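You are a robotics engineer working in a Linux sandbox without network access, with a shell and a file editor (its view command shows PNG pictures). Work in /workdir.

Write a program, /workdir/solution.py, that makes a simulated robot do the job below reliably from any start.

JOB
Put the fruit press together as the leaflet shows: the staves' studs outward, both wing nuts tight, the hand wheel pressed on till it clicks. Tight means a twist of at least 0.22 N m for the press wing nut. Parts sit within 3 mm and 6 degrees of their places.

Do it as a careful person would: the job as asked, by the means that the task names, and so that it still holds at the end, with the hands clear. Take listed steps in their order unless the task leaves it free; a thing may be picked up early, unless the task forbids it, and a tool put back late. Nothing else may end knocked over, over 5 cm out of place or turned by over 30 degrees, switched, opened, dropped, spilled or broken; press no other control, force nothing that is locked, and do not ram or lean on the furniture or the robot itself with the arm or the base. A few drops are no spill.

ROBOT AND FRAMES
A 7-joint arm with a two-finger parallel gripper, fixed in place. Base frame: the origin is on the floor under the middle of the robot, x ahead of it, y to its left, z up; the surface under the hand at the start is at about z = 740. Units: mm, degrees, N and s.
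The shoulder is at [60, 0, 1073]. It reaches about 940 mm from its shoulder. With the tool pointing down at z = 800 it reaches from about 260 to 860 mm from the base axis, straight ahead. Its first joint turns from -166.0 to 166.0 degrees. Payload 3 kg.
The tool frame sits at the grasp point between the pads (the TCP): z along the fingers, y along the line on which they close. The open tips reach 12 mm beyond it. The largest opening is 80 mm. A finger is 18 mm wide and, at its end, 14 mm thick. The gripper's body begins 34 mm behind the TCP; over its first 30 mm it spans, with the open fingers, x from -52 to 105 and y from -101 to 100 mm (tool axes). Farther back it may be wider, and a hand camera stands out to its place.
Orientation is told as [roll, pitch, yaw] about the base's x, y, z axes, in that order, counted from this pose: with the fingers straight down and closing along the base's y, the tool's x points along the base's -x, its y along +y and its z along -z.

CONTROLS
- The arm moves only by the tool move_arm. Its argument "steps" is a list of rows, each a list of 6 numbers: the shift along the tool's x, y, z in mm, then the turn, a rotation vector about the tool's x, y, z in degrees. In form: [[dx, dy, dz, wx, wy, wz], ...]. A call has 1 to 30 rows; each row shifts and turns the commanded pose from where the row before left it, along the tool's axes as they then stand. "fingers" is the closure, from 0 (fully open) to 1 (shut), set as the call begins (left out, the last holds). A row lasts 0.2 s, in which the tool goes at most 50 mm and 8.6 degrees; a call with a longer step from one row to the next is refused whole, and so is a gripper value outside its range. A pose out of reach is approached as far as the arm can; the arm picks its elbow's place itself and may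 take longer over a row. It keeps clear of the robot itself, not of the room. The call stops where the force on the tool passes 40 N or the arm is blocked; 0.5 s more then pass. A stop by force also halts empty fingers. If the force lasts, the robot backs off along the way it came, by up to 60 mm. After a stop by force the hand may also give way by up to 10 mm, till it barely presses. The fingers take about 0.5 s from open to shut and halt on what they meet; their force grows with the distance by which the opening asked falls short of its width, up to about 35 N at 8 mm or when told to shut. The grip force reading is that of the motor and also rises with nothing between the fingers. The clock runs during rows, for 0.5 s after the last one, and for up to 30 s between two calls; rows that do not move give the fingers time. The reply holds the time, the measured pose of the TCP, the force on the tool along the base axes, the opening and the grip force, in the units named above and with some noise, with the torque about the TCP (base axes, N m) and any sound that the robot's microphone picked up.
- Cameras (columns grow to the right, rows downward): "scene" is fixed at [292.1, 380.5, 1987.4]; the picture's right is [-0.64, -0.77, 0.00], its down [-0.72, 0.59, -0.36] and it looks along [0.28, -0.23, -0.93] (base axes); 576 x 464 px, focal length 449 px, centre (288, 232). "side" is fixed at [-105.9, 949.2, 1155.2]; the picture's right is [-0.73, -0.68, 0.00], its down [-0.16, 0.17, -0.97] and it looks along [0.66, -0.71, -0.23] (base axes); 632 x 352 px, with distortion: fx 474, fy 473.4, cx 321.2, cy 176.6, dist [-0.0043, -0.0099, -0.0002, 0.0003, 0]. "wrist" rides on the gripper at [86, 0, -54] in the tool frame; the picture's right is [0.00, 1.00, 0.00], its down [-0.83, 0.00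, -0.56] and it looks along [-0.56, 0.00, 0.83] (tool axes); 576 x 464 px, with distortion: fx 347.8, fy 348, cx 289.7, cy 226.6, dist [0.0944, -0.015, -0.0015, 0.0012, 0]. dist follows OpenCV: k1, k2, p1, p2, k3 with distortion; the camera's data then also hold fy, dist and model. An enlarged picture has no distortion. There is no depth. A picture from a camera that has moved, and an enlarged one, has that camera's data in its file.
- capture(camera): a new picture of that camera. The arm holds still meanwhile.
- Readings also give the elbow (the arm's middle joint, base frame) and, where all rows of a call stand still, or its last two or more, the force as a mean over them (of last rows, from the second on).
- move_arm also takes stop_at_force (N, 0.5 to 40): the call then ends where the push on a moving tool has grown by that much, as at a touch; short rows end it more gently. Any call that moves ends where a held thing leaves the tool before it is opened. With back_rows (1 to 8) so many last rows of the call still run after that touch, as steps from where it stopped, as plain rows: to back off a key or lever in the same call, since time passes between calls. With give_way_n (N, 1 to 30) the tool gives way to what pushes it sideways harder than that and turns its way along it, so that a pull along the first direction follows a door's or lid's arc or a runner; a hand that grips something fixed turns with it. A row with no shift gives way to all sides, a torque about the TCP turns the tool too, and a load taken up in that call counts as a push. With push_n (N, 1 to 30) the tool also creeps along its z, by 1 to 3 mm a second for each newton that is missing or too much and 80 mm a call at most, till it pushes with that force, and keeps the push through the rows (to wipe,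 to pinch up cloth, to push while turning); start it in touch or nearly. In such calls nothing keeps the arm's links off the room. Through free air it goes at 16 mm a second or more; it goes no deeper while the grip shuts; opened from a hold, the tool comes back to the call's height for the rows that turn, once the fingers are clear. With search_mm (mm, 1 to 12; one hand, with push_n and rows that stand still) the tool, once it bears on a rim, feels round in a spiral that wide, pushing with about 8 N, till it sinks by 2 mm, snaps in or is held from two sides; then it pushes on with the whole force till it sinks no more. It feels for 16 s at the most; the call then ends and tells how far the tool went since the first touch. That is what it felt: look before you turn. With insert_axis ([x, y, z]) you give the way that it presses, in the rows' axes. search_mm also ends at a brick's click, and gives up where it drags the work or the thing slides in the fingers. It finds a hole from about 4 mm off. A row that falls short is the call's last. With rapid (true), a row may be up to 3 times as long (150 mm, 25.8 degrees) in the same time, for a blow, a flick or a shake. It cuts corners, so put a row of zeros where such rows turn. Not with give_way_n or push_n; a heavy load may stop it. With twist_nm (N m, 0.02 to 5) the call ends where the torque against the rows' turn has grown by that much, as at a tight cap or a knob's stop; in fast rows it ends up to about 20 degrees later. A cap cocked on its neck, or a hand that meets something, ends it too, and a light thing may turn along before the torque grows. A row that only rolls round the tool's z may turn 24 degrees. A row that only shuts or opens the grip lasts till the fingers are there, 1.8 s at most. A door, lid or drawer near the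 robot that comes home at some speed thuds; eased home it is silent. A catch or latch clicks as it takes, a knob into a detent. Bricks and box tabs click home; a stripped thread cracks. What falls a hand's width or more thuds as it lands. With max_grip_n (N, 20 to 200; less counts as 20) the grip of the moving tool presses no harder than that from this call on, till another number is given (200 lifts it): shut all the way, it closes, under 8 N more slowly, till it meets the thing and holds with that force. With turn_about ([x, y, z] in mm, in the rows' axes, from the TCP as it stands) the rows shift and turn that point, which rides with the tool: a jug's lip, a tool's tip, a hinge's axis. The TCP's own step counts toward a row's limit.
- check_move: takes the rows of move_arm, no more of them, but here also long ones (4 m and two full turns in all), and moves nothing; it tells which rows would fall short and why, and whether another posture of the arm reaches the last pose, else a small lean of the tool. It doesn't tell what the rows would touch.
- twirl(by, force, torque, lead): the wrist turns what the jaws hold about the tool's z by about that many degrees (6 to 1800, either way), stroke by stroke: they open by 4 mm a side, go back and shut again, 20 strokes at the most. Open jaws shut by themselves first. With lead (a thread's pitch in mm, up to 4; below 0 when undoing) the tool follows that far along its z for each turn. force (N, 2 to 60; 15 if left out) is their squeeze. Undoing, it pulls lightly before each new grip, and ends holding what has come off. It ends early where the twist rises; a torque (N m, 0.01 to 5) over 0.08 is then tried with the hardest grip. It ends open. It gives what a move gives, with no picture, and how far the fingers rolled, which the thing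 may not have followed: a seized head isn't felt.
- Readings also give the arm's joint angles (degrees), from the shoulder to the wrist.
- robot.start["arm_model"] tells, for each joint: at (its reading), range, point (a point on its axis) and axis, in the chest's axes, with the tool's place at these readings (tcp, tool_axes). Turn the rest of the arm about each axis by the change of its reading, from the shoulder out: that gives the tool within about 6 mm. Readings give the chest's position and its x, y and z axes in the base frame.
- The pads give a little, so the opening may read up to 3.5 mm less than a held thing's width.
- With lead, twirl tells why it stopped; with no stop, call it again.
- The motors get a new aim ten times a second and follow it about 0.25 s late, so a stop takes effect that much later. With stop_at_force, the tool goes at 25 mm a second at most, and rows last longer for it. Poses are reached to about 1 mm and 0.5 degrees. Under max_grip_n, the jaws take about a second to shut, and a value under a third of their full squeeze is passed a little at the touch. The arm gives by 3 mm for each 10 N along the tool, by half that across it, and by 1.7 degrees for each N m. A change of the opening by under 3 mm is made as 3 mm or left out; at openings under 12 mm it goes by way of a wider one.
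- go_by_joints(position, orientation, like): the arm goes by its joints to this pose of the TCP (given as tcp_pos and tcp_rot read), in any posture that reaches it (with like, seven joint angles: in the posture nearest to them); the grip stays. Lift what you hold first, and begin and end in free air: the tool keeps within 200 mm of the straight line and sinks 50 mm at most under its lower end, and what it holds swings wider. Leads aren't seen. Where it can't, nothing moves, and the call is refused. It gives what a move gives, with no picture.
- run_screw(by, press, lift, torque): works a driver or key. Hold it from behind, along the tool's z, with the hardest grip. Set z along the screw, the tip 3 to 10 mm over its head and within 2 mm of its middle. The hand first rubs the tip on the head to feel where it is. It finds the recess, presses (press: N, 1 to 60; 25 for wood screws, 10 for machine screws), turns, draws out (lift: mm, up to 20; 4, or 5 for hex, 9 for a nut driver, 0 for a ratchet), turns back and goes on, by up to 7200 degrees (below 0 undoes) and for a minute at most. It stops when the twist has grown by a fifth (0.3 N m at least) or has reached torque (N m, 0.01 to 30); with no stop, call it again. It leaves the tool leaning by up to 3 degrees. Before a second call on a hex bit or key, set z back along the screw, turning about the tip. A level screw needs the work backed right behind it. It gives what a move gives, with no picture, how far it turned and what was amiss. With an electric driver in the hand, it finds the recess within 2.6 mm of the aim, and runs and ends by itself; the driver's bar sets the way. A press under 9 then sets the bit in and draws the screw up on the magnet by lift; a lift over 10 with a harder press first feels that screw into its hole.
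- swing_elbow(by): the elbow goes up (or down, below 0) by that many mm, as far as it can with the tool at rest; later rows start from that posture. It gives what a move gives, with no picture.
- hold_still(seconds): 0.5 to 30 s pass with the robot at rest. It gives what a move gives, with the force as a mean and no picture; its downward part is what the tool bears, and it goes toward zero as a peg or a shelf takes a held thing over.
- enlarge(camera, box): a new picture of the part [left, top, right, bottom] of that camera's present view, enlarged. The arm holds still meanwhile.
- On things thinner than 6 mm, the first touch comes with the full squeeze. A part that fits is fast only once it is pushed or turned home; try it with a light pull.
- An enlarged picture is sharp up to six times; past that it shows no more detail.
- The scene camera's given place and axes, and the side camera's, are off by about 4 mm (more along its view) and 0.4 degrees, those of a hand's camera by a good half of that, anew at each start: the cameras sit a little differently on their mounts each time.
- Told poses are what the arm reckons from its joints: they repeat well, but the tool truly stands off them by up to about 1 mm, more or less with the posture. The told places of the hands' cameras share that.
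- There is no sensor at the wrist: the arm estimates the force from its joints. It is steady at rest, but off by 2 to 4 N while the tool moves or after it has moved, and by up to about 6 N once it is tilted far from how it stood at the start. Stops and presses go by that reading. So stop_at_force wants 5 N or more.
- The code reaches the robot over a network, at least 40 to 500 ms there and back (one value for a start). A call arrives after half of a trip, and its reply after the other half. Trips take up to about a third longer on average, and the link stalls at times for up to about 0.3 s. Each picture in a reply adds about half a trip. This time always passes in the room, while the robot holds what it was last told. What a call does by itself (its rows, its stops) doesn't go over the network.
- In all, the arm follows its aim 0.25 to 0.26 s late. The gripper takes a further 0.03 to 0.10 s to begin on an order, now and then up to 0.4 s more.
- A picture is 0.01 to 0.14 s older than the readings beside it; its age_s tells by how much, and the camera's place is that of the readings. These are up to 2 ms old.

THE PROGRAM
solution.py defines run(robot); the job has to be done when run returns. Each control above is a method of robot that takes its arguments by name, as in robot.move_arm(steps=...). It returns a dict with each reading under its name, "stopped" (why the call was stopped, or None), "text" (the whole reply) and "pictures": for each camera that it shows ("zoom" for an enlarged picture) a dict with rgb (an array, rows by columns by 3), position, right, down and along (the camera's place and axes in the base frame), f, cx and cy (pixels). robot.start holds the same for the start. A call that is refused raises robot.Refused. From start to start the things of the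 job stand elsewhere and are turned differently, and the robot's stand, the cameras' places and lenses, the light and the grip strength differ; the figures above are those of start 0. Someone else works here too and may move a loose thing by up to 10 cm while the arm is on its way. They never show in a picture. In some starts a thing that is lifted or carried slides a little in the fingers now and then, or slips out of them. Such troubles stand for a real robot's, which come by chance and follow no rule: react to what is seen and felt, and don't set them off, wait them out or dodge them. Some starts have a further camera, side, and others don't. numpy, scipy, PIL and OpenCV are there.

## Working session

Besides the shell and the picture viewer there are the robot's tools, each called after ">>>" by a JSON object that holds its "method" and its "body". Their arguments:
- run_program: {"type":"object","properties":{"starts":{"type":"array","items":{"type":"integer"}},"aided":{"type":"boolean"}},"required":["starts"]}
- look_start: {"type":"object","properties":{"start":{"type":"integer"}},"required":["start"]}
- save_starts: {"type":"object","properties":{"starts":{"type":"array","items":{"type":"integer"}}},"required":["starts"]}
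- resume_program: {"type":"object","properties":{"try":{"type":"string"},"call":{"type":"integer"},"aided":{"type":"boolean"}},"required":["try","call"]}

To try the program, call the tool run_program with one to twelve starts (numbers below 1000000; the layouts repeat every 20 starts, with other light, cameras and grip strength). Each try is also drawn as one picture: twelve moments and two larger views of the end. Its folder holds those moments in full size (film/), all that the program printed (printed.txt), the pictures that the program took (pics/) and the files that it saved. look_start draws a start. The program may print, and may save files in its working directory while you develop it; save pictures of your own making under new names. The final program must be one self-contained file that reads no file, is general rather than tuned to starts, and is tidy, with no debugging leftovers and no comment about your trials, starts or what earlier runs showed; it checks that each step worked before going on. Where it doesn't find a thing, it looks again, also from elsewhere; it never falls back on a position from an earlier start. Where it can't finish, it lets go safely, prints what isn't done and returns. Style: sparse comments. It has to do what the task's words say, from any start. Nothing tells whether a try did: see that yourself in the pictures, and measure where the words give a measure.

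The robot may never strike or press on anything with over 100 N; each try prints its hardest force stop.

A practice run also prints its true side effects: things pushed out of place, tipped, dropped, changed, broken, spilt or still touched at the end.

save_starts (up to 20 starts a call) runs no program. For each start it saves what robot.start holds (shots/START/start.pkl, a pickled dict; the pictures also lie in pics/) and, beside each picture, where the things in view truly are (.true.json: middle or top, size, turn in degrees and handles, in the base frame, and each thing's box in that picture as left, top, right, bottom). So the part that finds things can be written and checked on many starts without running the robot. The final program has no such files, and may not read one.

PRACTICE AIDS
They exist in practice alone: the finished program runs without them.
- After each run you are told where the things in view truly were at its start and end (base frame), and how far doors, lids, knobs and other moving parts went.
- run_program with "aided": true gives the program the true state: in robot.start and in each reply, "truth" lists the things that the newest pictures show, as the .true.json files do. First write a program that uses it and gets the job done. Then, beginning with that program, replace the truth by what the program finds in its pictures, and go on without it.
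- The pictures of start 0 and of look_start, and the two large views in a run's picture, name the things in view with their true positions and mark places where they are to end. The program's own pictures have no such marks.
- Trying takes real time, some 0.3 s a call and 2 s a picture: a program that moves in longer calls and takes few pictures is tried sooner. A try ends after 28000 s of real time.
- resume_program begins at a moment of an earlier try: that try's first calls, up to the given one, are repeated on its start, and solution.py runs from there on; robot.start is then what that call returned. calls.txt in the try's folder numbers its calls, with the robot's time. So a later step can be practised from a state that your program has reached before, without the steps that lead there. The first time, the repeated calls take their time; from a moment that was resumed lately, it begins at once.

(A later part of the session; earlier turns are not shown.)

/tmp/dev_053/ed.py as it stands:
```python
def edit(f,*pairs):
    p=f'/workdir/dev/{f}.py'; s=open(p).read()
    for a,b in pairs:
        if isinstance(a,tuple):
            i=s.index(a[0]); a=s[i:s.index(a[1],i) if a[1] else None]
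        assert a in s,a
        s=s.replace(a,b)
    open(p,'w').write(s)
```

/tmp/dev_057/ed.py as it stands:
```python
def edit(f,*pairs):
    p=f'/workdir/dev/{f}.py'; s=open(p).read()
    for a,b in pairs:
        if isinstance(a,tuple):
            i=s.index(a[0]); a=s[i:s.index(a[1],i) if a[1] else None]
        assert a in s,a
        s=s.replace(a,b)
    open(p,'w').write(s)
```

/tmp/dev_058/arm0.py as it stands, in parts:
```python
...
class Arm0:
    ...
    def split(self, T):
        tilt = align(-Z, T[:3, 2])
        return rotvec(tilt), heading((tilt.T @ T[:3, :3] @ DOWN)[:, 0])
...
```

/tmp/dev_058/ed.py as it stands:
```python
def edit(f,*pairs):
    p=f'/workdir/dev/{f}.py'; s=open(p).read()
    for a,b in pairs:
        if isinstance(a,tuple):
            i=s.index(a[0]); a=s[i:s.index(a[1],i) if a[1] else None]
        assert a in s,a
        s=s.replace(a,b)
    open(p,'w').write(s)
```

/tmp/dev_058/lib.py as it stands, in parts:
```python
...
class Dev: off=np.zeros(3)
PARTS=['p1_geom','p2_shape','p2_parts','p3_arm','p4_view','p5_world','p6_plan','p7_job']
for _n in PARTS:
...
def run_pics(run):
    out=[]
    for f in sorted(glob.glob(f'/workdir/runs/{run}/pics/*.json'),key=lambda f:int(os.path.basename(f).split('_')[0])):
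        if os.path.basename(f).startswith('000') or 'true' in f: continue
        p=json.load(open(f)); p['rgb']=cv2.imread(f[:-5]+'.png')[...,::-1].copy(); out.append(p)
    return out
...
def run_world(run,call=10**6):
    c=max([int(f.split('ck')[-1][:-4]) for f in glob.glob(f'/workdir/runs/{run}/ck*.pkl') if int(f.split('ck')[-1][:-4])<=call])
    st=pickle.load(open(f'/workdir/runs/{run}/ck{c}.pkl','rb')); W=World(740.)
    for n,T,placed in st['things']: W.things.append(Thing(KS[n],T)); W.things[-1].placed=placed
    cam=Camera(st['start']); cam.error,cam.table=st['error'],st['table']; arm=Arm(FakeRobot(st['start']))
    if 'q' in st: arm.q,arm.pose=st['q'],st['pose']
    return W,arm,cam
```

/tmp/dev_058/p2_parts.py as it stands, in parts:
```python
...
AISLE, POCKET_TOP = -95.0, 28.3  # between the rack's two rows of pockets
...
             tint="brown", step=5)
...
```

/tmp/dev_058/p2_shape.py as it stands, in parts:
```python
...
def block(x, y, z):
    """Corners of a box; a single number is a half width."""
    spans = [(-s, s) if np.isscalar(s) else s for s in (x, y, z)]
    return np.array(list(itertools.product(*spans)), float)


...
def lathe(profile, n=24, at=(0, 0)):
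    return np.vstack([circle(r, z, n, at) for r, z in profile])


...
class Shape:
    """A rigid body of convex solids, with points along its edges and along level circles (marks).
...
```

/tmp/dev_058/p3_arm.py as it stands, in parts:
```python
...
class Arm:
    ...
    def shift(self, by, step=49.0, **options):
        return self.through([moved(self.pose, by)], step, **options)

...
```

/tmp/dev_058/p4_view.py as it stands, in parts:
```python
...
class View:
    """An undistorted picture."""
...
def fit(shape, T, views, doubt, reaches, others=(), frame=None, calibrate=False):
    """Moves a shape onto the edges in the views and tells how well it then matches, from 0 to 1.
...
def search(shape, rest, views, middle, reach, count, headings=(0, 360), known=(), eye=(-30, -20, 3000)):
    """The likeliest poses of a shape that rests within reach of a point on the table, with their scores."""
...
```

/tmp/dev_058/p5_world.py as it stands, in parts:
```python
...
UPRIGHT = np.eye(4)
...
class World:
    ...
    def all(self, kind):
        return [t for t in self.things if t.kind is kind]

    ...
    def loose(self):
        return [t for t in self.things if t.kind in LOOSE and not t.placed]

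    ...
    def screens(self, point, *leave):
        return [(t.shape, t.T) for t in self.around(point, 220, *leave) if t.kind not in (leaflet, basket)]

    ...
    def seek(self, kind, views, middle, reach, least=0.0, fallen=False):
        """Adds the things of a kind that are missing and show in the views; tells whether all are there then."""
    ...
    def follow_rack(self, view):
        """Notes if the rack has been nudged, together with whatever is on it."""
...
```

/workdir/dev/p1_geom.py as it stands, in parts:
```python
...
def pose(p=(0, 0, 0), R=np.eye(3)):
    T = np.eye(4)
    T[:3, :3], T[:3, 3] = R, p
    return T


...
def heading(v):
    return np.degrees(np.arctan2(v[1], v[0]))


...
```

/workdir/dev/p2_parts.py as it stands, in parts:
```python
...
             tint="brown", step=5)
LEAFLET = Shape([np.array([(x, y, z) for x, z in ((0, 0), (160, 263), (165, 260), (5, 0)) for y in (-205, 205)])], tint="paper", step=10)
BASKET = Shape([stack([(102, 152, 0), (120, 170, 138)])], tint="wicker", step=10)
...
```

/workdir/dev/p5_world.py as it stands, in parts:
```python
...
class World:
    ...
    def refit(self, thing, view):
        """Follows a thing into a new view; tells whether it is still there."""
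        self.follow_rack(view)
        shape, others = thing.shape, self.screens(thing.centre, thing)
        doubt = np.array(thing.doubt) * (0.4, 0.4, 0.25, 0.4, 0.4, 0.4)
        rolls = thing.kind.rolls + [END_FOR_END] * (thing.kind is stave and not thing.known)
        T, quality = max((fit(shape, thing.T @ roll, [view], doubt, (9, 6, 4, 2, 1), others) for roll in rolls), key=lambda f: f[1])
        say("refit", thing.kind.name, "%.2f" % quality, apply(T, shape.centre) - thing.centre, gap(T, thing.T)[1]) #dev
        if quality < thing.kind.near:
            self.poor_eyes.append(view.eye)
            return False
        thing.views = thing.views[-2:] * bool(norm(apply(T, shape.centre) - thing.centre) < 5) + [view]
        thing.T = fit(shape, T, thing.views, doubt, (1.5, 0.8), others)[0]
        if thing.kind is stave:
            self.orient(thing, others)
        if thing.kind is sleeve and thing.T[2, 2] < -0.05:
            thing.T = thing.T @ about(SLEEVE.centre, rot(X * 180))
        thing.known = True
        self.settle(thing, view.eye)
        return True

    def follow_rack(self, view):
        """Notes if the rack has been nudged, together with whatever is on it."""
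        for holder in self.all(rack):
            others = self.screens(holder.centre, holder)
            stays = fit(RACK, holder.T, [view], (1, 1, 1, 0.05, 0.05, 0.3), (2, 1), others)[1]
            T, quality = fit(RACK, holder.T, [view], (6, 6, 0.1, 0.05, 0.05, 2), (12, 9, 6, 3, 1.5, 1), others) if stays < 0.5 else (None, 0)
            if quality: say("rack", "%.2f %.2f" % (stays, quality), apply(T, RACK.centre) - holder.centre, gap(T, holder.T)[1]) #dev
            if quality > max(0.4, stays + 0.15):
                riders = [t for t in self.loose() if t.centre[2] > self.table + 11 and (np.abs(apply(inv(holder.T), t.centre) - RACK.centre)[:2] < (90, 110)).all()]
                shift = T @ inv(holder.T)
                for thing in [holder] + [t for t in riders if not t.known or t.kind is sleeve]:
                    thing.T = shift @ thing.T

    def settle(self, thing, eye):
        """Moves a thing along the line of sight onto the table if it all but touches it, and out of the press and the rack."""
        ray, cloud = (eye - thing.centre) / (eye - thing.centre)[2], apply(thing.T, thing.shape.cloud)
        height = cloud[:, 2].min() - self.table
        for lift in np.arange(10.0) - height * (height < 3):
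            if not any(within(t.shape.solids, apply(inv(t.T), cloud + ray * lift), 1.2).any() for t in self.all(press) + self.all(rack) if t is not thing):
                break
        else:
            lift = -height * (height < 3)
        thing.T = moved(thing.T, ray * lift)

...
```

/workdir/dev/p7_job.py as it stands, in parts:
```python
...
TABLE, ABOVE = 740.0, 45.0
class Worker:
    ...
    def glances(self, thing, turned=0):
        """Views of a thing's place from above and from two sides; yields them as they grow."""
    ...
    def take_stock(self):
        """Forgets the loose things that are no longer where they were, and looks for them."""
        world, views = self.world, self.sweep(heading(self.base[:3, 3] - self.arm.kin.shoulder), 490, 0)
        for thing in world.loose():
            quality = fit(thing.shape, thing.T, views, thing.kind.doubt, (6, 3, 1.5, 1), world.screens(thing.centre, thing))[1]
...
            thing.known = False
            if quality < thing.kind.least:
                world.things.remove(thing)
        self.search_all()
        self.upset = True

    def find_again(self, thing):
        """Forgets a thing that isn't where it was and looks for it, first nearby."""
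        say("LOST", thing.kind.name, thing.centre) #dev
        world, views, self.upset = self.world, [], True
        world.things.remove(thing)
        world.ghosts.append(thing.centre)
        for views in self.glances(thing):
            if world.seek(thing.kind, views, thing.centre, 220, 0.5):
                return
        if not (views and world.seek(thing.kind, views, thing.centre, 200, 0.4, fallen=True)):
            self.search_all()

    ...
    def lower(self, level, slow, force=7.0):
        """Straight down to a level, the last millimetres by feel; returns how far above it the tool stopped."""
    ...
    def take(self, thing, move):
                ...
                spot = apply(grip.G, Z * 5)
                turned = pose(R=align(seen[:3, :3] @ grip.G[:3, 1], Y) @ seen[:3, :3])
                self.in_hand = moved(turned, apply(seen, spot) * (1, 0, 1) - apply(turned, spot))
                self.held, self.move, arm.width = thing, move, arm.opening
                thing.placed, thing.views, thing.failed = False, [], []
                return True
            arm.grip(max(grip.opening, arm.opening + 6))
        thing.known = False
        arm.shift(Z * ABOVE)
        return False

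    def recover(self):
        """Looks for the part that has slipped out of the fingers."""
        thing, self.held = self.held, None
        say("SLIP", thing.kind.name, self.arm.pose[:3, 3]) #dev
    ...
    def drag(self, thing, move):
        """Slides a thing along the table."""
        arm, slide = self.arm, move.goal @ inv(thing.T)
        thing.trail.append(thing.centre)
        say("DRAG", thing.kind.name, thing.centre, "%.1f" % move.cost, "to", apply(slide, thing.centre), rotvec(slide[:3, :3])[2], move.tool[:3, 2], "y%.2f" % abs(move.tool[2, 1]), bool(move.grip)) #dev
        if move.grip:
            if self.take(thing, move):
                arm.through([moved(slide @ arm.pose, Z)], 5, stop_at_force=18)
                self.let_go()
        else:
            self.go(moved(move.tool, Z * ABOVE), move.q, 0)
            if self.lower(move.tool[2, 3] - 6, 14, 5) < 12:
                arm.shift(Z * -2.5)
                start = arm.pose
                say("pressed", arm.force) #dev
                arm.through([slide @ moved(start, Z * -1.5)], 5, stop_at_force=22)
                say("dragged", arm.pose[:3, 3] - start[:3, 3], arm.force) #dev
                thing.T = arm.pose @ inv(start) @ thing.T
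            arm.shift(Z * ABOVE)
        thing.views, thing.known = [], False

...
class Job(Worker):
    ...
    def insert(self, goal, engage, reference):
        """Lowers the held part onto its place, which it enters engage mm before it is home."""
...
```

View /tmp/a.png

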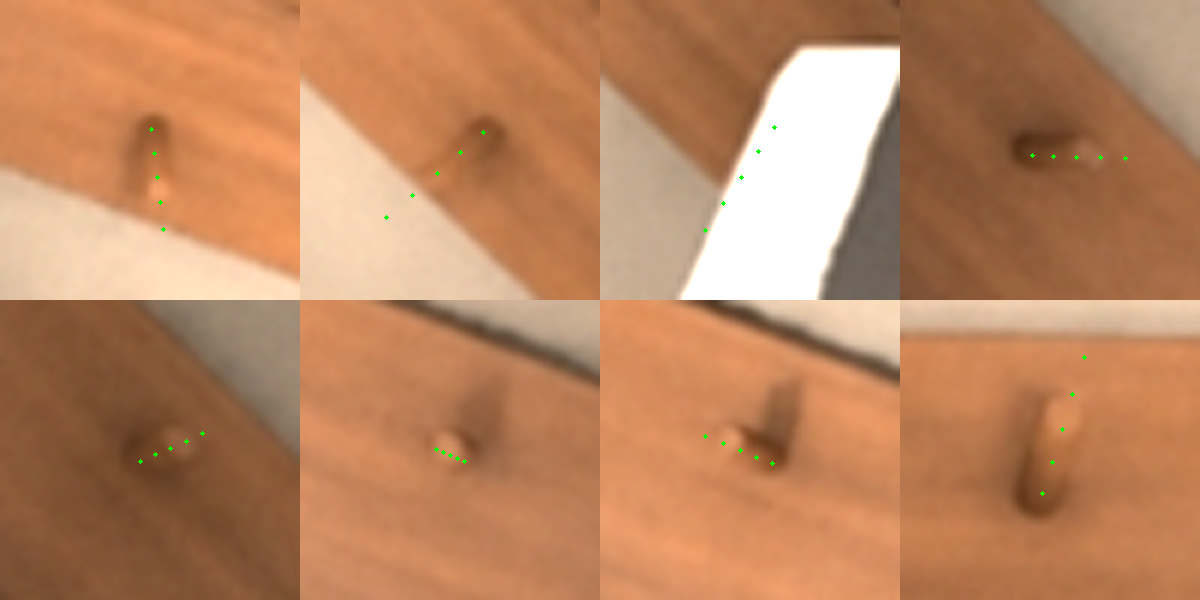

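```bash
cd /workdir; cat > /tmp/e.py <<'E'
import sys; sys.path.insert(0,'/workdir/dev')
from ed import edit
edit('p2_parts',(("RACK = Shape(","LEAFLET ="),'''RACK = Shape([block((-173, 25), 119.5, (0, 8)), *[lathe([(4, 7), (4, 33)], 8, (0, y)) for y in (-50, 50)],
              *[p + (AISLE + x, 56.9 * k, 0) for p in _pocket for x in (-30, 30) for k in (-1.5, -0.5, 0.5, 1.5)]], tint="brown", step=5)
'''))
edit('p5_world',("self.follow_rack(view)","self.follow_rack([view])"),
(("    def follow_rack(self, view):","            if quality: say("),'''    def follow_rack(self, views):
        """Notes if the rack has moved, together with whatever is on it; a long way is only told from several views."""
        for holder in self.all(rack):
            others, T, facing = self.screens(holder.centre, holder), holder.T, heading(holder.T[:, 0])
            stays = fit(RACK, T, views, (1, 1, 1, 0.05, 0.05, 0.3), (2, 1), others)[1]
            if stays > 0.5:
                continue
            if len(views) > 1:
                T = search(RACK, UPRIGHT, views, T[:3, 3], 130, 1, (facing - 25, facing + 25))[0][1]
            T, quality = fit(RACK, T, views, (6, 6, 0.1, 0.05, 0.05, 2), (12, 9, 6, 3, 1.5, 1), others)
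'''),
('say("rack", "%.2f','say("rack", len(views), "%.2f'),
('''        height = cloud[:, 2].min() - self.table
''','''        height, supports = cloud[:, 2].min() - self.table, self.all(press) + self.all(rack) * (thing.kind is not sleeve)
'''),("for t in self.all(press) + self.all(rack) if t is not thing):","for t in supports if t is not thing):"))
edit('p7_job',('''        for thing in world.loose():
            quality = fit(''','''        world.follow_rack(views)
        for thing in world.loose():
            quality = fit('''),
('''        for views in self.glances(thing):
            if world.seek(''','''        for views in self.glances(thing):
            world.follow_rack(views)
            if world.seek('''),
('''        thing.known = False
        arm.shift(Z * ABOVE)
        return False
''','''        arm.shift(Z * ABOVE)
        for views in self.glances(thing):
            self.world.follow_rack(views)
        thing.known = False
        return False
'''),
('''            if self.lower(move.tool[2, 3] - 6, 14, 5) < 12:
                arm.shift(Z * -2.5)
''','''            free = arm.force[2]
            if self.lower(move.tool[2, 3] - 6, 14, 5) < 12:
                for _ in range(6):
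                    if arm.force[2] < free + 7:
                        arm.shift(Z * -1.5)
'''),('say("pressed", arm.force)','say("pressed", arm.force, free, arm.pose[2, 3] - move.tool[2, 3])'))
E
python3 /tmp/e.py; cat > /tmp/t.py <<'E'
exec(open('/workdir/dev/lib.py').read())
def say(*a): print('   ',*a)
# replay the wide looks of earlier runs through follow_rack
import re
for run in ['058_start37','058_start30','042_start34','058_start35','058_start33','058_start31']:
    c=min(int(f.split('ck')[-1][:-4]) for f in glob.glob(f'/workdir/runs/{run}/ck*.pkl'))
    Pn=run_pics(run); print(run)
    L=open(f'/workdir/runs/{run}/log.txt').read().splitlines()
    for l in [l for l in L if ' LOST ' in l][-5:]:
        call,p=int(l.split()[1][1:]),int(l.split()[2][1:])
        W,arm,cam=run_world(run,max(c,call))
        if call<c: W.things=[t for t in W.things if t.kind in (press,rack)]
        t=time.time(); print(l[:60]); W.follow_rack([View(cam,20,q) for q in Pn[p:p+2]])
print(time.time()-t)
E
python3 /tmp/t.py
```

```text
058_start37
235 c112 p26 LOST stave [786.6 335.6 743.1]
    rack 2 0.03 0.24 [-42.52 -29.11  -0.38] 1.1030486467900062
576 c322 p63 LOST stave [508.9 232.3 750. ]
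    rack 2 0.06 0.49 [-44.49 -29.43  -0.4 ] 1.0910113342071168
673 c377 p75 LOST stave [517.5 351.6 752. ]
    rack 2 0.06 0.60 [-43.86 -27.8   -0.42] 0.8428017003649856
1310 c727 p159 LOST sleeve [640.8   3.3 809.3]
    rack 2 0.15 0.71 [-36.65 -29.72  -0.38] 0.4208600770978609
1430 c801 p174 LOST wing nut [ 515.  -222.9  760. ]
058_start30
807 c345 p81 LOST stave [707.3 369.7 753.5]
    rack 2 0.11 0.73 [-14.66 -16.86  -0.09] 6.88817200163602
1025 c489 p108 LOST stave [534.9 391.3 756.6]
    rack 2 0.09 0.68 [-13.87 -15.33  -0.07] 6.986248712741587
1277 c655 p140 LOST sleeve [ 616.  -252.7  760. ]
1330 c689 p147 LOST sleeve [ 615.6 -253.2  760. ]
1436 c757 p162 LOST wing nut [ 538.7 -133.4  752.4]
042_start34
259 c90 p26 LOST stave [804.4 363.8 744.8]
    rack 2 0.34 0.31 [ 1.29  0.36 -0.18] 0.2585375164601073
316 c108 p30 LOST stave [802.9 355.6 741.8]
    rack 2 0.27 0.25 [ 1.74 -0.51 -0.16] 0.41815384552909685
376 c127 p34 LOST stave [804.7 347.5 743.1]
    rack 2 0.34 0.30 [ 1.17  0.37 -0.19] 0.2617898180184955
907 c416 p83 LOST stave [777.2 304.5 756.2]
    rack 2 0.26 0.26 [ 0.36 -0.68 -0.16] 0.26626933504092276
953 c431 p87 LOST stave [714.9 360.1 756.5]
    rack 2 0.02 0.40 [ 7.3  26.66 -0.16] 2.7767585352085207
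058_start35
182 c71 p20 LOST ring [ 507.7 -108.7  751.1]
    rack 2 0.00 0.01 [-129.32 -135.68   -0.18] 8.56543843141388
328 c142 p33 LOST stave [454.1 196.  760. ]
    rack 2 0.07 0.07 [ 51.14 -99.01  -0.18] 4.136623650321402
373 c167 p39 LOST stave [388.8 570.  790. ]
673 c343 p70 LOST stave [415.2 345.6 790. ]
742 c380 p78 LOST stave [389.9 369.9 760. ]
058_start33
250 c109 p25 LOST stave [828.1  -1.9 742.1]
686 c379 p72 LOST stave [ 273.1 -456.4  790. ]
    rack 2 0.00 0.07 [-139.09 -153.53   -0.2 ] 20.881869945394936
860 c502 p97 LOST sleeve [  74.4 -267.5  751.3]
058_start31
128 c55 p16 LOST stave [489.6 209.8 760.8]
    rack 2 0.10 0.59 [-10.46  -0.76  -0.2 ] 3.4770016956628087
0.38602280616760254
```

```bash
cd /workdir; ls; wc -l dev/p*.py solution.py; diff -rq dev /tmp/dev_058 | head; ls runs | tail -5
```

```text
dev
pics
runs
shots
solution.py
start0
    93 dev/p1_geom.py
    55 dev/p2_parts.py
   134 dev/p2_shape.py
   170 dev/p3_arm.py
   253 dev/p4_view.py
   221 dev/p5_world.py
   419 dev/p6_plan.py
   621 dev/p7_job.py
     6 dev/pp.py
    11 dev/pp2.py
  2002 solution.py
  3985 total
Files dev/p2_parts.py and /tmp/dev_058/p2_parts.py differ
Files dev/p5_world.py and /tmp/dev_058/p5_world.py differ
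Files dev/p7_job.py and /tmp/dev_058/p7_job.py differ
058_start35
058_start36
058_start37
058_start38
058_start39
```

```bash
cd /workdir; for f in p1_geom p2_shape p2_parts p3_arm p4_view p5_world p6_plan p7_job; do diff -u /tmp/dev_058/$f.py dev/$f.py; done; cat dev/build.py
```

```text
--- /tmp/dev_058/p2_parts.py	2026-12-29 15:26:14.834711678 +0000
+++ dev/p2_parts.py	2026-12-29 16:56:03.340751185 +0000
@@ -33,8 +33,8 @@
 
 AISLE, POCKET_TOP = -95.0, 28.3  # between the rack's two rows of pockets
 _pocket = around(block((6, 11.6), 25.3, (7, POCKET_TOP)), 2) + around(block(11.6, (19.6, 25.3), (7, POCKET_TOP)), 2)
-RACK = Shape([block((-173, 25), 119.5, (0, 8))] + [p + (AISLE + x, 56.9 * k, 0) for p in _pocket for x in (-30, 30) for k in (-1.5, -0.5, 0.5, 1.5)],
-             tint="brown", step=5)
+RACK = Shape([block((-173, 25), 119.5, (0, 8)), *[lathe([(4, 7), (4, 33)], 8, (0, y)) for y in (-50, 50)],
+              *[p + (AISLE + x, 56.9 * k, 0) for p in _pocket for x in (-30, 30) for k in (-1.5, -0.5, 0.5, 1.5)]], tint="brown", step=5)
 LEAFLET = Shape([np.array([(x, y, z) for x, z in ((0, 0), (160, 263), (165, 260), (5, 0)) for y in (-205, 205)])], tint="paper", step=10)
 BASKET = Shape([stack([(102, 152, 0), (120, 170, 138)])], tint="wicker", step=10)
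 
--- /tmp/dev_058/p5_world.py	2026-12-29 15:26:14.840039931 +0000
+++ dev/p5_world.py	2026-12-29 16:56:03.341695625 +0000
@@ -150,7 +150,7 @@
 
     def refit(self, thing, view):
         """Follows a thing into a new view; tells whether it is still there."""
-        self.follow_rack(view)
+        self.follow_rack([view])
         shape, others = thing.shape, self.screens(thing.centre, thing)
         doubt = np.array(thing.doubt) * (0.4, 0.4, 0.25, 0.4, 0.4, 0.4)
         rolls = thing.kind.rolls + [END_FOR_END] * (thing.kind is stave and not thing.known)
@@ -169,13 +169,17 @@
         self.settle(thing, view.eye)
         return True
 
-    def follow_rack(self, view):
-        """Notes if the rack has been nudged, together with whatever is on it."""
+    def follow_rack(self, views):
+        """Notes if the rack has moved, together with whatever is on it; a long way is only told from several views."""
         for holder in self.all(rack):
-            others = self.screens(holder.centre, holder)
-            stays = fit(RACK, holder.T, [view], (1, 1, 1, 0.05, 0.05, 0.3), (2, 1), others)[1]
-            T, quality = fit(RACK, holder.T, [view], (6, 6, 0.1, 0.05, 0.05, 2), (12, 9, 6, 3, 1.5, 1), others) if stays < 0.5 else (None, 0)
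-            if quality: say("rack", "%.2f %.2f" % (stays, quality), apply(T, RACK.centre) - holder.centre, gap(T, holder.T)[1]) #dev
+            others, T, facing = self.screens(holder.centre, holder), holder.T, heading(holder.T[:, 0])
+            stays = fit(RACK, T, views, (1, 1, 1, 0.05, 0.05, 0.3), (2, 1), others)[1]
+            if stays > 0.5:
+                continue
+            if len(views) > 1:
+                T = search(RACK, UPRIGHT, views, T[:3, 3], 130, 1, (facing - 25, facing + 25))[0][1]
+            T, quality = fit(RACK, T, views, (6, 6, 0.1, 0.05, 0.05, 2), (12, 9, 6, 3, 1.5, 1), others)
+            if quality: say("rack", len(views), "%.2f %.2f" % (stays, quality), apply(T, RACK.centre) - holder.centre, gap(T, holder.T)[1]) #dev
             if quality > max(0.4, stays + 0.15):
                 riders = [t for t in self.loose() if t.centre[2] > self.table + 11 and (np.abs(apply(inv(holder.T), t.centre) - RACK.centre)[:2] < (90, 110)).all()]
                 shift = T @ inv(holder.T)
@@ -185,9 +189,9 @@
     def settle(self, thing, eye):
         """Moves a thing along the line of sight onto the table if it all but touches it, and out of the press and the rack."""
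         ray, cloud = (eye - thing.centre) / (eye - thing.centre)[2], apply(thing.T, thing.shape.cloud)
-        height = cloud[:, 2].min() - self.table
+        height, supports = cloud[:, 2].min() - self.table, self.all(press) + self.all(rack) * (thing.kind is not sleeve)
         for lift in np.arange(10.0) - height * (height < 3):
-            if not any(within(t.shape.solids, apply(inv(t.T), cloud + ray * lift), 1.2).any() for t in self.all(press) + self.all(rack) if t is not thing):
+            if not any(within(t.shape.solids, apply(inv(t.T), cloud + ray * lift), 1.2).any() for t in supports if t is not thing):
                 break
         else:
             lift = -height * (height < 3)
--- /tmp/dev_058/p7_job.py	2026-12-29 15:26:14.834811718 +0000
+++ dev/p7_job.py	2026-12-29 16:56:03.341925826 +0000
@@ -129,6 +129,7 @@
     def take_stock(self):
         """Forgets the loose things that are no longer where they were, and looks for them."""
         world, views = self.world, self.sweep(heading(self.base[:3, 3] - self.arm.kin.shoulder), 490, 0)
+        world.follow_rack(views)
         for thing in world.loose():
             quality = fit(thing.shape, thing.T, views, thing.kind.doubt, (6, 3, 1.5, 1), world.screens(thing.centre, thing))[1]
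             say("stock", thing.kind.name, "%.2f" % quality) #dev
@@ -145,6 +146,7 @@
         world.things.remove(thing)
         world.ghosts.append(thing.centre)
         for views in self.glances(thing):
+            world.follow_rack(views)
             if world.seek(thing.kind, views, thing.centre, 220, 0.5):
                 return
         if not (views and world.seek(thing.kind, views, thing.centre, 200, 0.4, fallen=True)):
@@ -199,8 +201,10 @@
                 thing.placed, thing.views, thing.failed = False, [], []
                 return True
             arm.grip(max(grip.opening, arm.opening + 6))
-        thing.known = False
         arm.shift(Z * ABOVE)
+        for views in self.glances(thing):
+            self.world.follow_rack(views)
+        thing.known = False
         return False
 
     def recover(self):
@@ -292,10 +296,13 @@
                 self.let_go()
         else:
             self.go(moved(move.tool, Z * ABOVE), move.q, 0)
+            free = arm.force[2]
             if self.lower(move.tool[2, 3] - 6, 14, 5) < 12:
-                arm.shift(Z * -2.5)
+                for _ in range(6):
+                    if arm.force[2] < free + 7:
+                        arm.shift(Z * -1.5)
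                 start = arm.pose
-                say("pressed", arm.force) #dev
+                say("pressed", arm.force, free, arm.pose[2, 3] - move.tool[2, 3]) #dev
                 arm.through([slide @ moved(start, Z * -1.5)], 5, stop_at_force=22)
                 say("dragged", arm.pose[:3, 3] - start[:3, 3], arm.force) #dev
                 thing.T = arm.pose @ inv(start) @ thing.T
import sys,re
P=['p1_geom','p2_shape','p2_parts','p3_arm','p4_view','p5_world','p6_plan','p7_job']
src='\n\n\n'.join(open(f'/workdir/dev/{n}.py').read().strip('\n') for n in P)+'\n'
if sys.argv[1:]==['final']:
    src=''.join(l for l in src.splitlines(True) if not l.rstrip().endswith('#dev'))
else:
    for n in ['d_base']+sys.argv[1:]: src+='\n'+open(f'/workdir/dev/{n}.py').read()
compile(src,'solution.py','exec'); open('/workdir/solution.py','w').write(src); print(len(src.splitlines()),'lines')
```

```bash
cd /workdir; python3 dev/build.py; sed -n 1,330p dev/p7_job.py
```

```text
2013 lines
# ---------------------------------------------------------------- looking and handling

TABLE, ABOVE = 740.0, 45.0


class Worker:
    def __init__(self, robot):
        self.robot, self.arm, self.camera = robot, Arm(robot), Camera(robot.start)
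        self.world = World(TABLE)
        self.planner = Planner(self.world, self.arm)
        self.held = self.in_hand = self.move = None
        self.upset = True

    @property
    def base(self):
        return self.world.all(press)[0].T

    def picture(self, points=None):
        """A view of the wrist camera, enlarged round the points if there are any."""
        plain = self.camera.plain
        if points is not None:
            plain.told = self.arm.pose @ self.camera.mount
            uv = plain.project(points)[0]
            half = plain.size / 2 * np.clip((np.ptp(uv, axis=0) + 50) / plain.size, 0.25, 1).max()
            middle = np.clip((uv.min(0) + uv.max(0)) / 2, half, plain.size - half)
        if points is None or half[0] > 0.42 * plain.size[0]:
            reply = self.robot.capture(camera="wrist")
        else:
            reply = self.robot.enlarge(camera="wrist", box=[int(v) for v in (*(middle - half), *(middle + half))])
        return View(self.camera, self.arm.opening, reply["pictures"].get("zoom") or reply["pictures"]["wrist"])

    def go(self, T, q, opening=None):
        arm = self.arm
        riders = finger_points(arm.opening, opening or arm.opening)[::3]
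        if self.held:
            riders = np.vstack([riders, apply(self.in_hand, self.held.shape.sparse)])
        relief = Relief(self.world, self.held)
        way = self.planner.route(arm.pose, arm.q, T, q, riders, relief) or self.planner.route(arm.pose, arm.q, T, q, riders, relief, 0.4)
        if not way:
            raise Blocked("there is no free way")
        up, across, q_top, down = way
        followed = arm.kin.track(arm.q, up + across)
        by_rows = followed is not None and arm.kin.strays(followed[-1], q_top) < 7
        arm.stopped = False
        there = arm.through(up + across if by_rows else up) and by_rows and arm.kin.strays(arm.q, q_top) < 12
        if not (there or arm.stopped or arm.travel(down[0], q_top) or arm.stopped):
            say("REFUSED jump") #dev
            arm.through(across[np.argmin([gap(arm.pose, P)[0] for P in across]):])
        if not arm.stopped and (len(down) > 1 or opening is not None):
            path = [P for A, B in zip([arm.pose, *down[1:]], down[1:] or [T]) for P in line(A, B, 20 if B[2, 3] < T[2, 3] + 40 else 49)]
            arm.follow(path + [T] * max(0, 2 - len(path)), opening)
        if arm.stopped or gap(arm.pose, T)[0] > 8:
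            say("MET", arm.pose[:3, 3], T[:3, 3], arm.q, q_top) #dev
            arm.shift(Z * 30, 10)
            raise Blocked("the arm didn't get there")

    def sweep(self, azimuth, height, turned):
        """Views of the whole table, from a near and a far row."""
        views, kin = [], self.arm.kin
        stations = [(a, 380, 520, 0) for a in (-42, -14, 14, 42)] + [(a, 650, 690, 180) for a in (36, 12, -12, -36)]
        if self.arm.pose[2, 3] < TABLE + 330:
            self.arm.through(self.planner.rise(self.arm.pose, self.arm.q, TABLE + 380)[0][1:])
        for angle, radius, seen, spin in stations:
            out, foot = toward(azimuth + angle + turned), kin.shoulder * (1, 1, 0) + Z * TABLE
            tools = [aimed(foot + out * (radius - draw) + Z * height, foot + out * seen, heading(out) + spin) @ inv(self.camera.mount)
                     for draw in range(0, 200, 20)]
            q, ok = kin.posture(tools)
            if ok.any() and self.arm.jump(tools[ok.argmax()], q[ok.argmax()]):
                views.append(self.picture())
        return views

    def survey(self):
        """Finds the press and everything round it."""
        world, camera, views = self.world, self.camera, []
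        ahead = np.array([*self.arm.pose[:2, 3], TABLE])
        score, T = search(PRESS, UPRIGHT, [camera.plain], ahead, 550, 1)[0]
        for azimuth in np.array((0, 60, -60)) + heading((T[:3, 3] if score > 0.3 else ahead) - self.arm.kin.shoulder):
            views = self.sweep(azimuth, 490, 0)
            camera.table = table_shade([v.rgb for v in views])
            score, T = search(PRESS, UPRIGHT, views, self.arm.kin.shoulder * (1, 1, 0) + toward(azimuth) * 600 + Z * TABLE, 450, 1)[0]
            if score > 0.45:
                break
        else:
            raise Trouble("the press wasn't found")
        base = Thing(press, fit(PRESS, T, views, (20, 20, 0.05, 0.05, 0.05, 10), (9, 7, 5, 4, 3, 2, 1.5, 1, 1), calibrate=True)[0])
        world.things.append(base)
        for kind in (leaflet, basket):
            world.seek_backdrop(kind, views + [Camera(self.robot.start, "scene").plain])
        for kind in [rack] + LOOSE:
            world.seek(kind, views, apply(base.T, X * -70), 700)
        say("survey", score, azimuth, [(t.kind.name, round(getattr(t, "q", 0), 2)) for t in world.things]) #dev
        close = []
        for side in (90, 180, 270):
            with contextlib.suppress(Blocked):
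                self.go(*self.planner.viewpoint(base, 300, camera.mount, unit(toward(azimuth + side) + 1.2 * Z)))
                close.append(self.picture(apply(base.T, PRESS.hull.corners)))
        others = world.screens(base.centre, base)
        base.T = fit(PRESS, base.T, views + close, (5, 5, 0.05, 0.05, 0.05, 2), (3, 2, 1.5, 1, 0.7), others, calibrate=True)[0]
        say("press", base.T[:3, 3], rotvec(base.T[:3, :3]), camera.error[:3, 3], rotvec(camera.error[:3, :3])) #dev
        for thing in world.things[1:]:
            if thing.kind not in (leaflet, basket):
                thing.T = fit(thing.shape, thing.T, views, thing.kind.doubt, (3, 1.5, 1), world.screens(thing.centre, thing))[0]
                world.settle(thing, thing.centre + Z)

    def glances(self, thing, turned=0):
        """Views of a thing's place from above and from two sides; yields them as they grow."""
        views, facing = [], heading(thing.centre) + turned
        for side in (Z, toward(facing + 120) + 2 * Z, toward(facing - 120) + 2 * Z):
            with contextlib.suppress(Blocked):
                self.go(*self.planner.viewpoint(thing, 340, self.camera.mount, side, [view.eye for view in views]))
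                views.append(self.picture())
                if len(views) > 1:
                    yield views

    def search_all(self):
        """Looks over the table again for whatever is missing, and then on the press and the rack."""
        world = self.world
        for height, turned in ((470, 6), (430, -8), (500, 14)):
            if any(map(world.missing, LOOSE)):
                views = self.sweep(heading(self.base[:3, 3] - self.arm.kin.shoulder), height, turned)
                for kind in LOOSE:
                    world.seek(kind, views, apply(self.base, X * -70), 700)
            for place in world.all(press) + world.all(rack):
                if any(map(world.missing, LOOSE)):
                    for views in list(self.glances(place, 10 * turned))[-1:]:
                        for kind in LOOSE:
                            world.seek(kind, views, place.centre, 220, fallen=True)

    def take_stock(self):
        """Forgets the loose things that are no longer where they were, and looks for them."""
        world, views = self.world, self.sweep(heading(self.base[:3, 3] - self.arm.kin.shoulder), 490, 0)
        world.follow_rack(views)
        for thing in world.loose():
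            quality = fit(thing.shape, thing.T, views, thing.kind.doubt, (6, 3, 1.5, 1), world.screens(thing.centre, thing))[1]
            say("stock", thing.kind.name, "%.2f" % quality) #dev
            thing.known = False
            if quality < thing.kind.least:
                world.things.remove(thing)
        self.search_all()
        self.upset = True

    def find_again(self, thing):
        """Forgets a thing that isn't where it was and looks for it, first nearby."""
        say("LOST", thing.kind.name, thing.centre) #dev
        world, views, self.upset = self.world, [], True
        world.things.remove(thing)
        world.ghosts.append(thing.centre)
        for views in self.glances(thing):
            world.follow_rack(views)
            if world.seek(thing.kind, views, thing.centre, 220, 0.5):
                return
        if not (views and world.seek(thing.kind, views, thing.centre, 200, 0.4, fallen=True)):
            self.search_all()

    def inspect(self, thing):
        """A good look at a thing from above; tells whether it is there."""
        side = unit((self.arm.kin.shoulder - thing.centre) * (1, 1, 0))
        if thing.kind is stave:
            side = thing.T[:3, 1] * np.sign(side @ thing.T[:3, 1])
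        side = Z + 0.7 * side * (thing.centre[2] > TABLE + 45)
        self.go(*self.planner.viewpoint(thing, 170 + 1.3 * thing.shape.radius, self.camera.mount, side, self.world.poor_eyes[-3:]))
        if self.world.refit(thing, self.picture(apply(thing.T, thing.shape.hull.corners))):
            return True
        self.find_again(thing)
        return False

    def lower(self, level, slow, force=7.0):
        """Straight down to a level, the last millimetres by feel; returns how far above it the tool stopped."""
        arm = self.arm
        if arm.pose[2, 3] > level + slow + 5:
            arm.shift(Z * (level + slow - arm.pose[2, 3]), 30)
        arm.shift(Z * (level - arm.pose[2, 3]), 2.5, stop_at_force=force)
        say("lower", arm.pose[2, 3] - level, arm.force, bool(arm.reply["stopped"])) #dev
        return arm.pose[2, 3] - level

    def take(self, thing, move):
        """Grips a thing; tells whether it is held as planned."""
        arm, grip, before = self.arm, move.grip, thing.rest
        thing.failed.append(move.tool)
        self.go(moved(move.tool, Z * ABOVE), move.q, grip.opening)
        if not self.world.refit(thing, self.picture(apply(thing.T, thing.shape.hull.corners))):
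            self.find_again(thing)
            return False
        check(thing) #dev
        tool = self.planner.retake(thing, move, before)
        if tool is None:
            say("replan") #dev
            return False
        arm.through([moved(tool, Z * ABOVE), moved(tool, Z * 20)], step=15)
        arm.shift((tool - arm.pose)[:3, 3], 3, stop_at_force=7)
        say("down", (arm.pose - tool)[:3, 3], arm.force, bool(arm.reply["stopped"])) #dev
        if arm.pose[2, 3] < tool[2, 3] + 2.5:
            arm.grip(0)
            say("gripped", arm.opening, grip.width, arm.reply["gripper_force"], arm.force) #dev
            if max(0.7, grip.width - 4) < arm.opening < grip.width + 1.5:
                seen = inv(arm.pose) @ thing.T
                spot = apply(grip.G, Z * 5)
                turned = pose(R=align(seen[:3, :3] @ grip.G[:3, 1], Y) @ seen[:3, :3])
                self.in_hand = moved(turned, apply(seen, spot) * (1, 0, 1) - apply(turned, spot))
                self.held, self.move, arm.width = thing, move, arm.opening
                thing.placed, thing.views, thing.failed = False, [], []
                return True
            arm.grip(max(grip.opening, arm.opening + 6))
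        arm.shift(Z * ABOVE)
        for views in self.glances(thing):
            self.world.follow_rack(views)
        thing.known = False
        return False

    def recover(self):
        """Looks for the part that has slipped out of the fingers."""
        thing, self.held = self.held, None
        say("SLIP", thing.kind.name, self.arm.pose[:3, 3]) #dev
        thing.T, thing.known = self.arm.pose @ self.in_hand, False
        thing.T = moved(thing.T, Z * (20 - Relief(self.world, thing).above(thing.centre, 20)))
        self.find_again(thing)

    def see_held(self, view):
        """Measures how the part sits in the fingers; it is taken to have slid or swung only if that matches clearly better."""
        thing, before = self.held, view.tool @ self.in_hand
        trials = [(before, roll, (2, 0.5, 2, 1.5, 0.1, 1.5), 0.04) for roll in thing.kind.rolls]
        trials += [(moved(before, Z * -drop), UPRIGHT, (3, 0.5, 3, 1.5, 0.5, 1.5), 0) for drop in (0, 4.5, 9)]
        trials += [(about(view.tool[:3, 3], rot(view.tool[:3, 1] * angle)) @ before, UPRIGHT, (3, 0.5, 3, 1.5, 5, 1.5), -0.07) for angle in (0, 5, -5)]
        found = []
        for start, roll, doubt, trust in trials:
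            T, quality = fit(thing.shape, start @ roll, [view], doubt, (5, 3, 1.5, 0.8, 0.5), frame=view.tool)
            found.append((quality + trust, T @ inv(roll)))
        quality, T = max(found, key=lambda f: f[0])
        d = inv(view.tool) @ T @ inv(self.in_hand) #dev
        say("in hand", thing.kind.name, "%.2f" % quality, d[:3, 3], rotvec(d[:3, :3]), "".join("%3.0f" % (100 * f[0]) for f in found)) #dev
        keep(self, thing, view, before) #dev
        if quality > 0.25:
            self.in_hand = inv(view.tool) @ T
        thing.T = view.tool @ self.in_hand
        check(thing) #dev

    def let_go(self):
        thing, self.held = self.held, None
        thing.T = self.arm.pose @ self.in_hand
        self.arm.grip(self.move.grip.opening)
        self.arm.shift(Z * ABOVE, step=20)

    def carry(self, thing, move, height):
        """Takes a thing and brings it to a height over its goal."""
        say("MOVE", thing.kind.name, thing.centre, "cost %.1f" % move.cost, "w", move.grip.width, "G", move.grip.G[:3, 3], move.grip.G[:3, 2], "z", move.tool[:3, 2], "->", move.goal[:3, 3], move.goal[:3, 2]) #dev
        if not self.take(thing, move):
            return False
        self.arm.through([moved(self.arm.pose, Z * 2), moved(self.arm.pose, Z * 25)], step=15)
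        self.go(moved(move.goal @ move.grip.G, Z * height), move.goal_q)
        return True

    def set_down(self, goal):
        """Sets the held part on the table, from just over its place."""
        thing = self.held
        self.see_held(self.picture(apply(self.arm.pose @ self.in_hand, thing.shape.hull.corners)))
        tool = goal @ inv(self.in_hand)
        self.arm.through([moved(tool, Z * 20), moved(tool, Z * 4)], step=20)
        self.lower(tool[2, 3] - 2, 6, 5)
        self.let_go()
        thing.known, thing.trail = angle_between(thing.T[:3, 2], Z) < 5, []
        thing.doubt = thing.kind.doubt if thing.T[2, 2] > 0.85 else ANYHOW
        if thing.T[2, 2] > 0.85:
            thing.T = flat(*thing.T[:2, 3], TABLE, heading(thing.T[:, 0]))

    def put_away(self):
        """Frees the hand of what it holds, at a clear place."""
        arm, grip = self.arm, Grip(inv(self.in_hand), self.move.grip.width, 0, False, True)
        self.held.T = arm.pose @ self.in_hand
        say("PUT AWAY", self.held.kind.name) #dev
        move = self.planner.relay(self.held, [Move(grip, arm.pose, arm.q, 0)])
        if not move:
            raise Blocked(f"there is no place for the {self.held.kind.name}")
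        self.go(moved(move.goal @ grip.G, Z * 20), move.goal_q)
        self.set_down(move.goal)

    def empty_hand(self):
        if self.arm.width:
            try:
                self.put_away()
            except Blocked:
                thing = self.held
                self.lower(TABLE, 400, 6)
                self.let_go()
                thing.known = False
        elif self.held:
            self.recover()

    def drag(self, thing, move):
        """Slides a thing along the table."""
        arm, slide = self.arm, move.goal @ inv(thing.T)
        thing.trail.append(thing.centre)
        say("DRAG", thing.kind.name, thing.centre, "%.1f" % move.cost, "to", apply(slide, thing.centre), rotvec(slide[:3, :3])[2], move.tool[:3, 2], "y%.2f" % abs(move.tool[2, 1]), bool(move.grip)) #dev
        if move.grip:
            if self.take(thing, move):
                arm.through([moved(slide @ arm.pose, Z)], 5, stop_at_force=18)
                self.let_go()
        else:
            self.go(moved(move.tool, Z * ABOVE), move.q, 0)
            free = arm.force[2]
            if self.lower(move.tool[2, 3] - 6, 14, 5) < 12:
                for _ in range(6):
                    if arm.force[2] < free + 7:
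                        arm.shift(Z * -1.5)
                start = arm.pose
                say("pressed", arm.force, free, arm.pose[2, 3] - move.tool[2, 3]) #dev
                arm.through([slide @ moved(start, Z * -1.5)], 5, stop_at_force=22)
                say("dragged", arm.pose[:3, 3] - start[:3, 3], arm.force) #dev
                thing.T = arm.pose @ inv(start) @ thing.T
            arm.shift(Z * ABOVE)
        thing.views, thing.known = [], False

    def unwedge(self, thing, move):
        """Presses a wedged stave out sideways, for as long as it gives."""
        arm = self.arm
        thing.trail.append(thing.centre)
        say("SQUEEZE", thing.centre, "%.1f" % move.cost, move.tool[:3, 3], move.tool[:3, 2]) #dev
        arm.grip(80)
        self.go(moved(move.tool, Z * ABOVE), move.q)
        if self.lower(move.tool[2, 3] - 8, 40, 6) < 10:
            arm.grip(0)
            arm.shift(Z * -3)
            for _ in range(20):
                say("squeezed", arm.opening, arm.force, arm.pose[:3, 3], arm.reply["gripper_force"]) #dev
                before = arm.opening
                arm.note(self.robot.hold_still(seconds=10))
                if arm.opening > before - 0.2:
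                    break
            arm.grip(80)
            thing.T = move.goal
        arm.shift(Z * 2 * ABOVE, 10)
```

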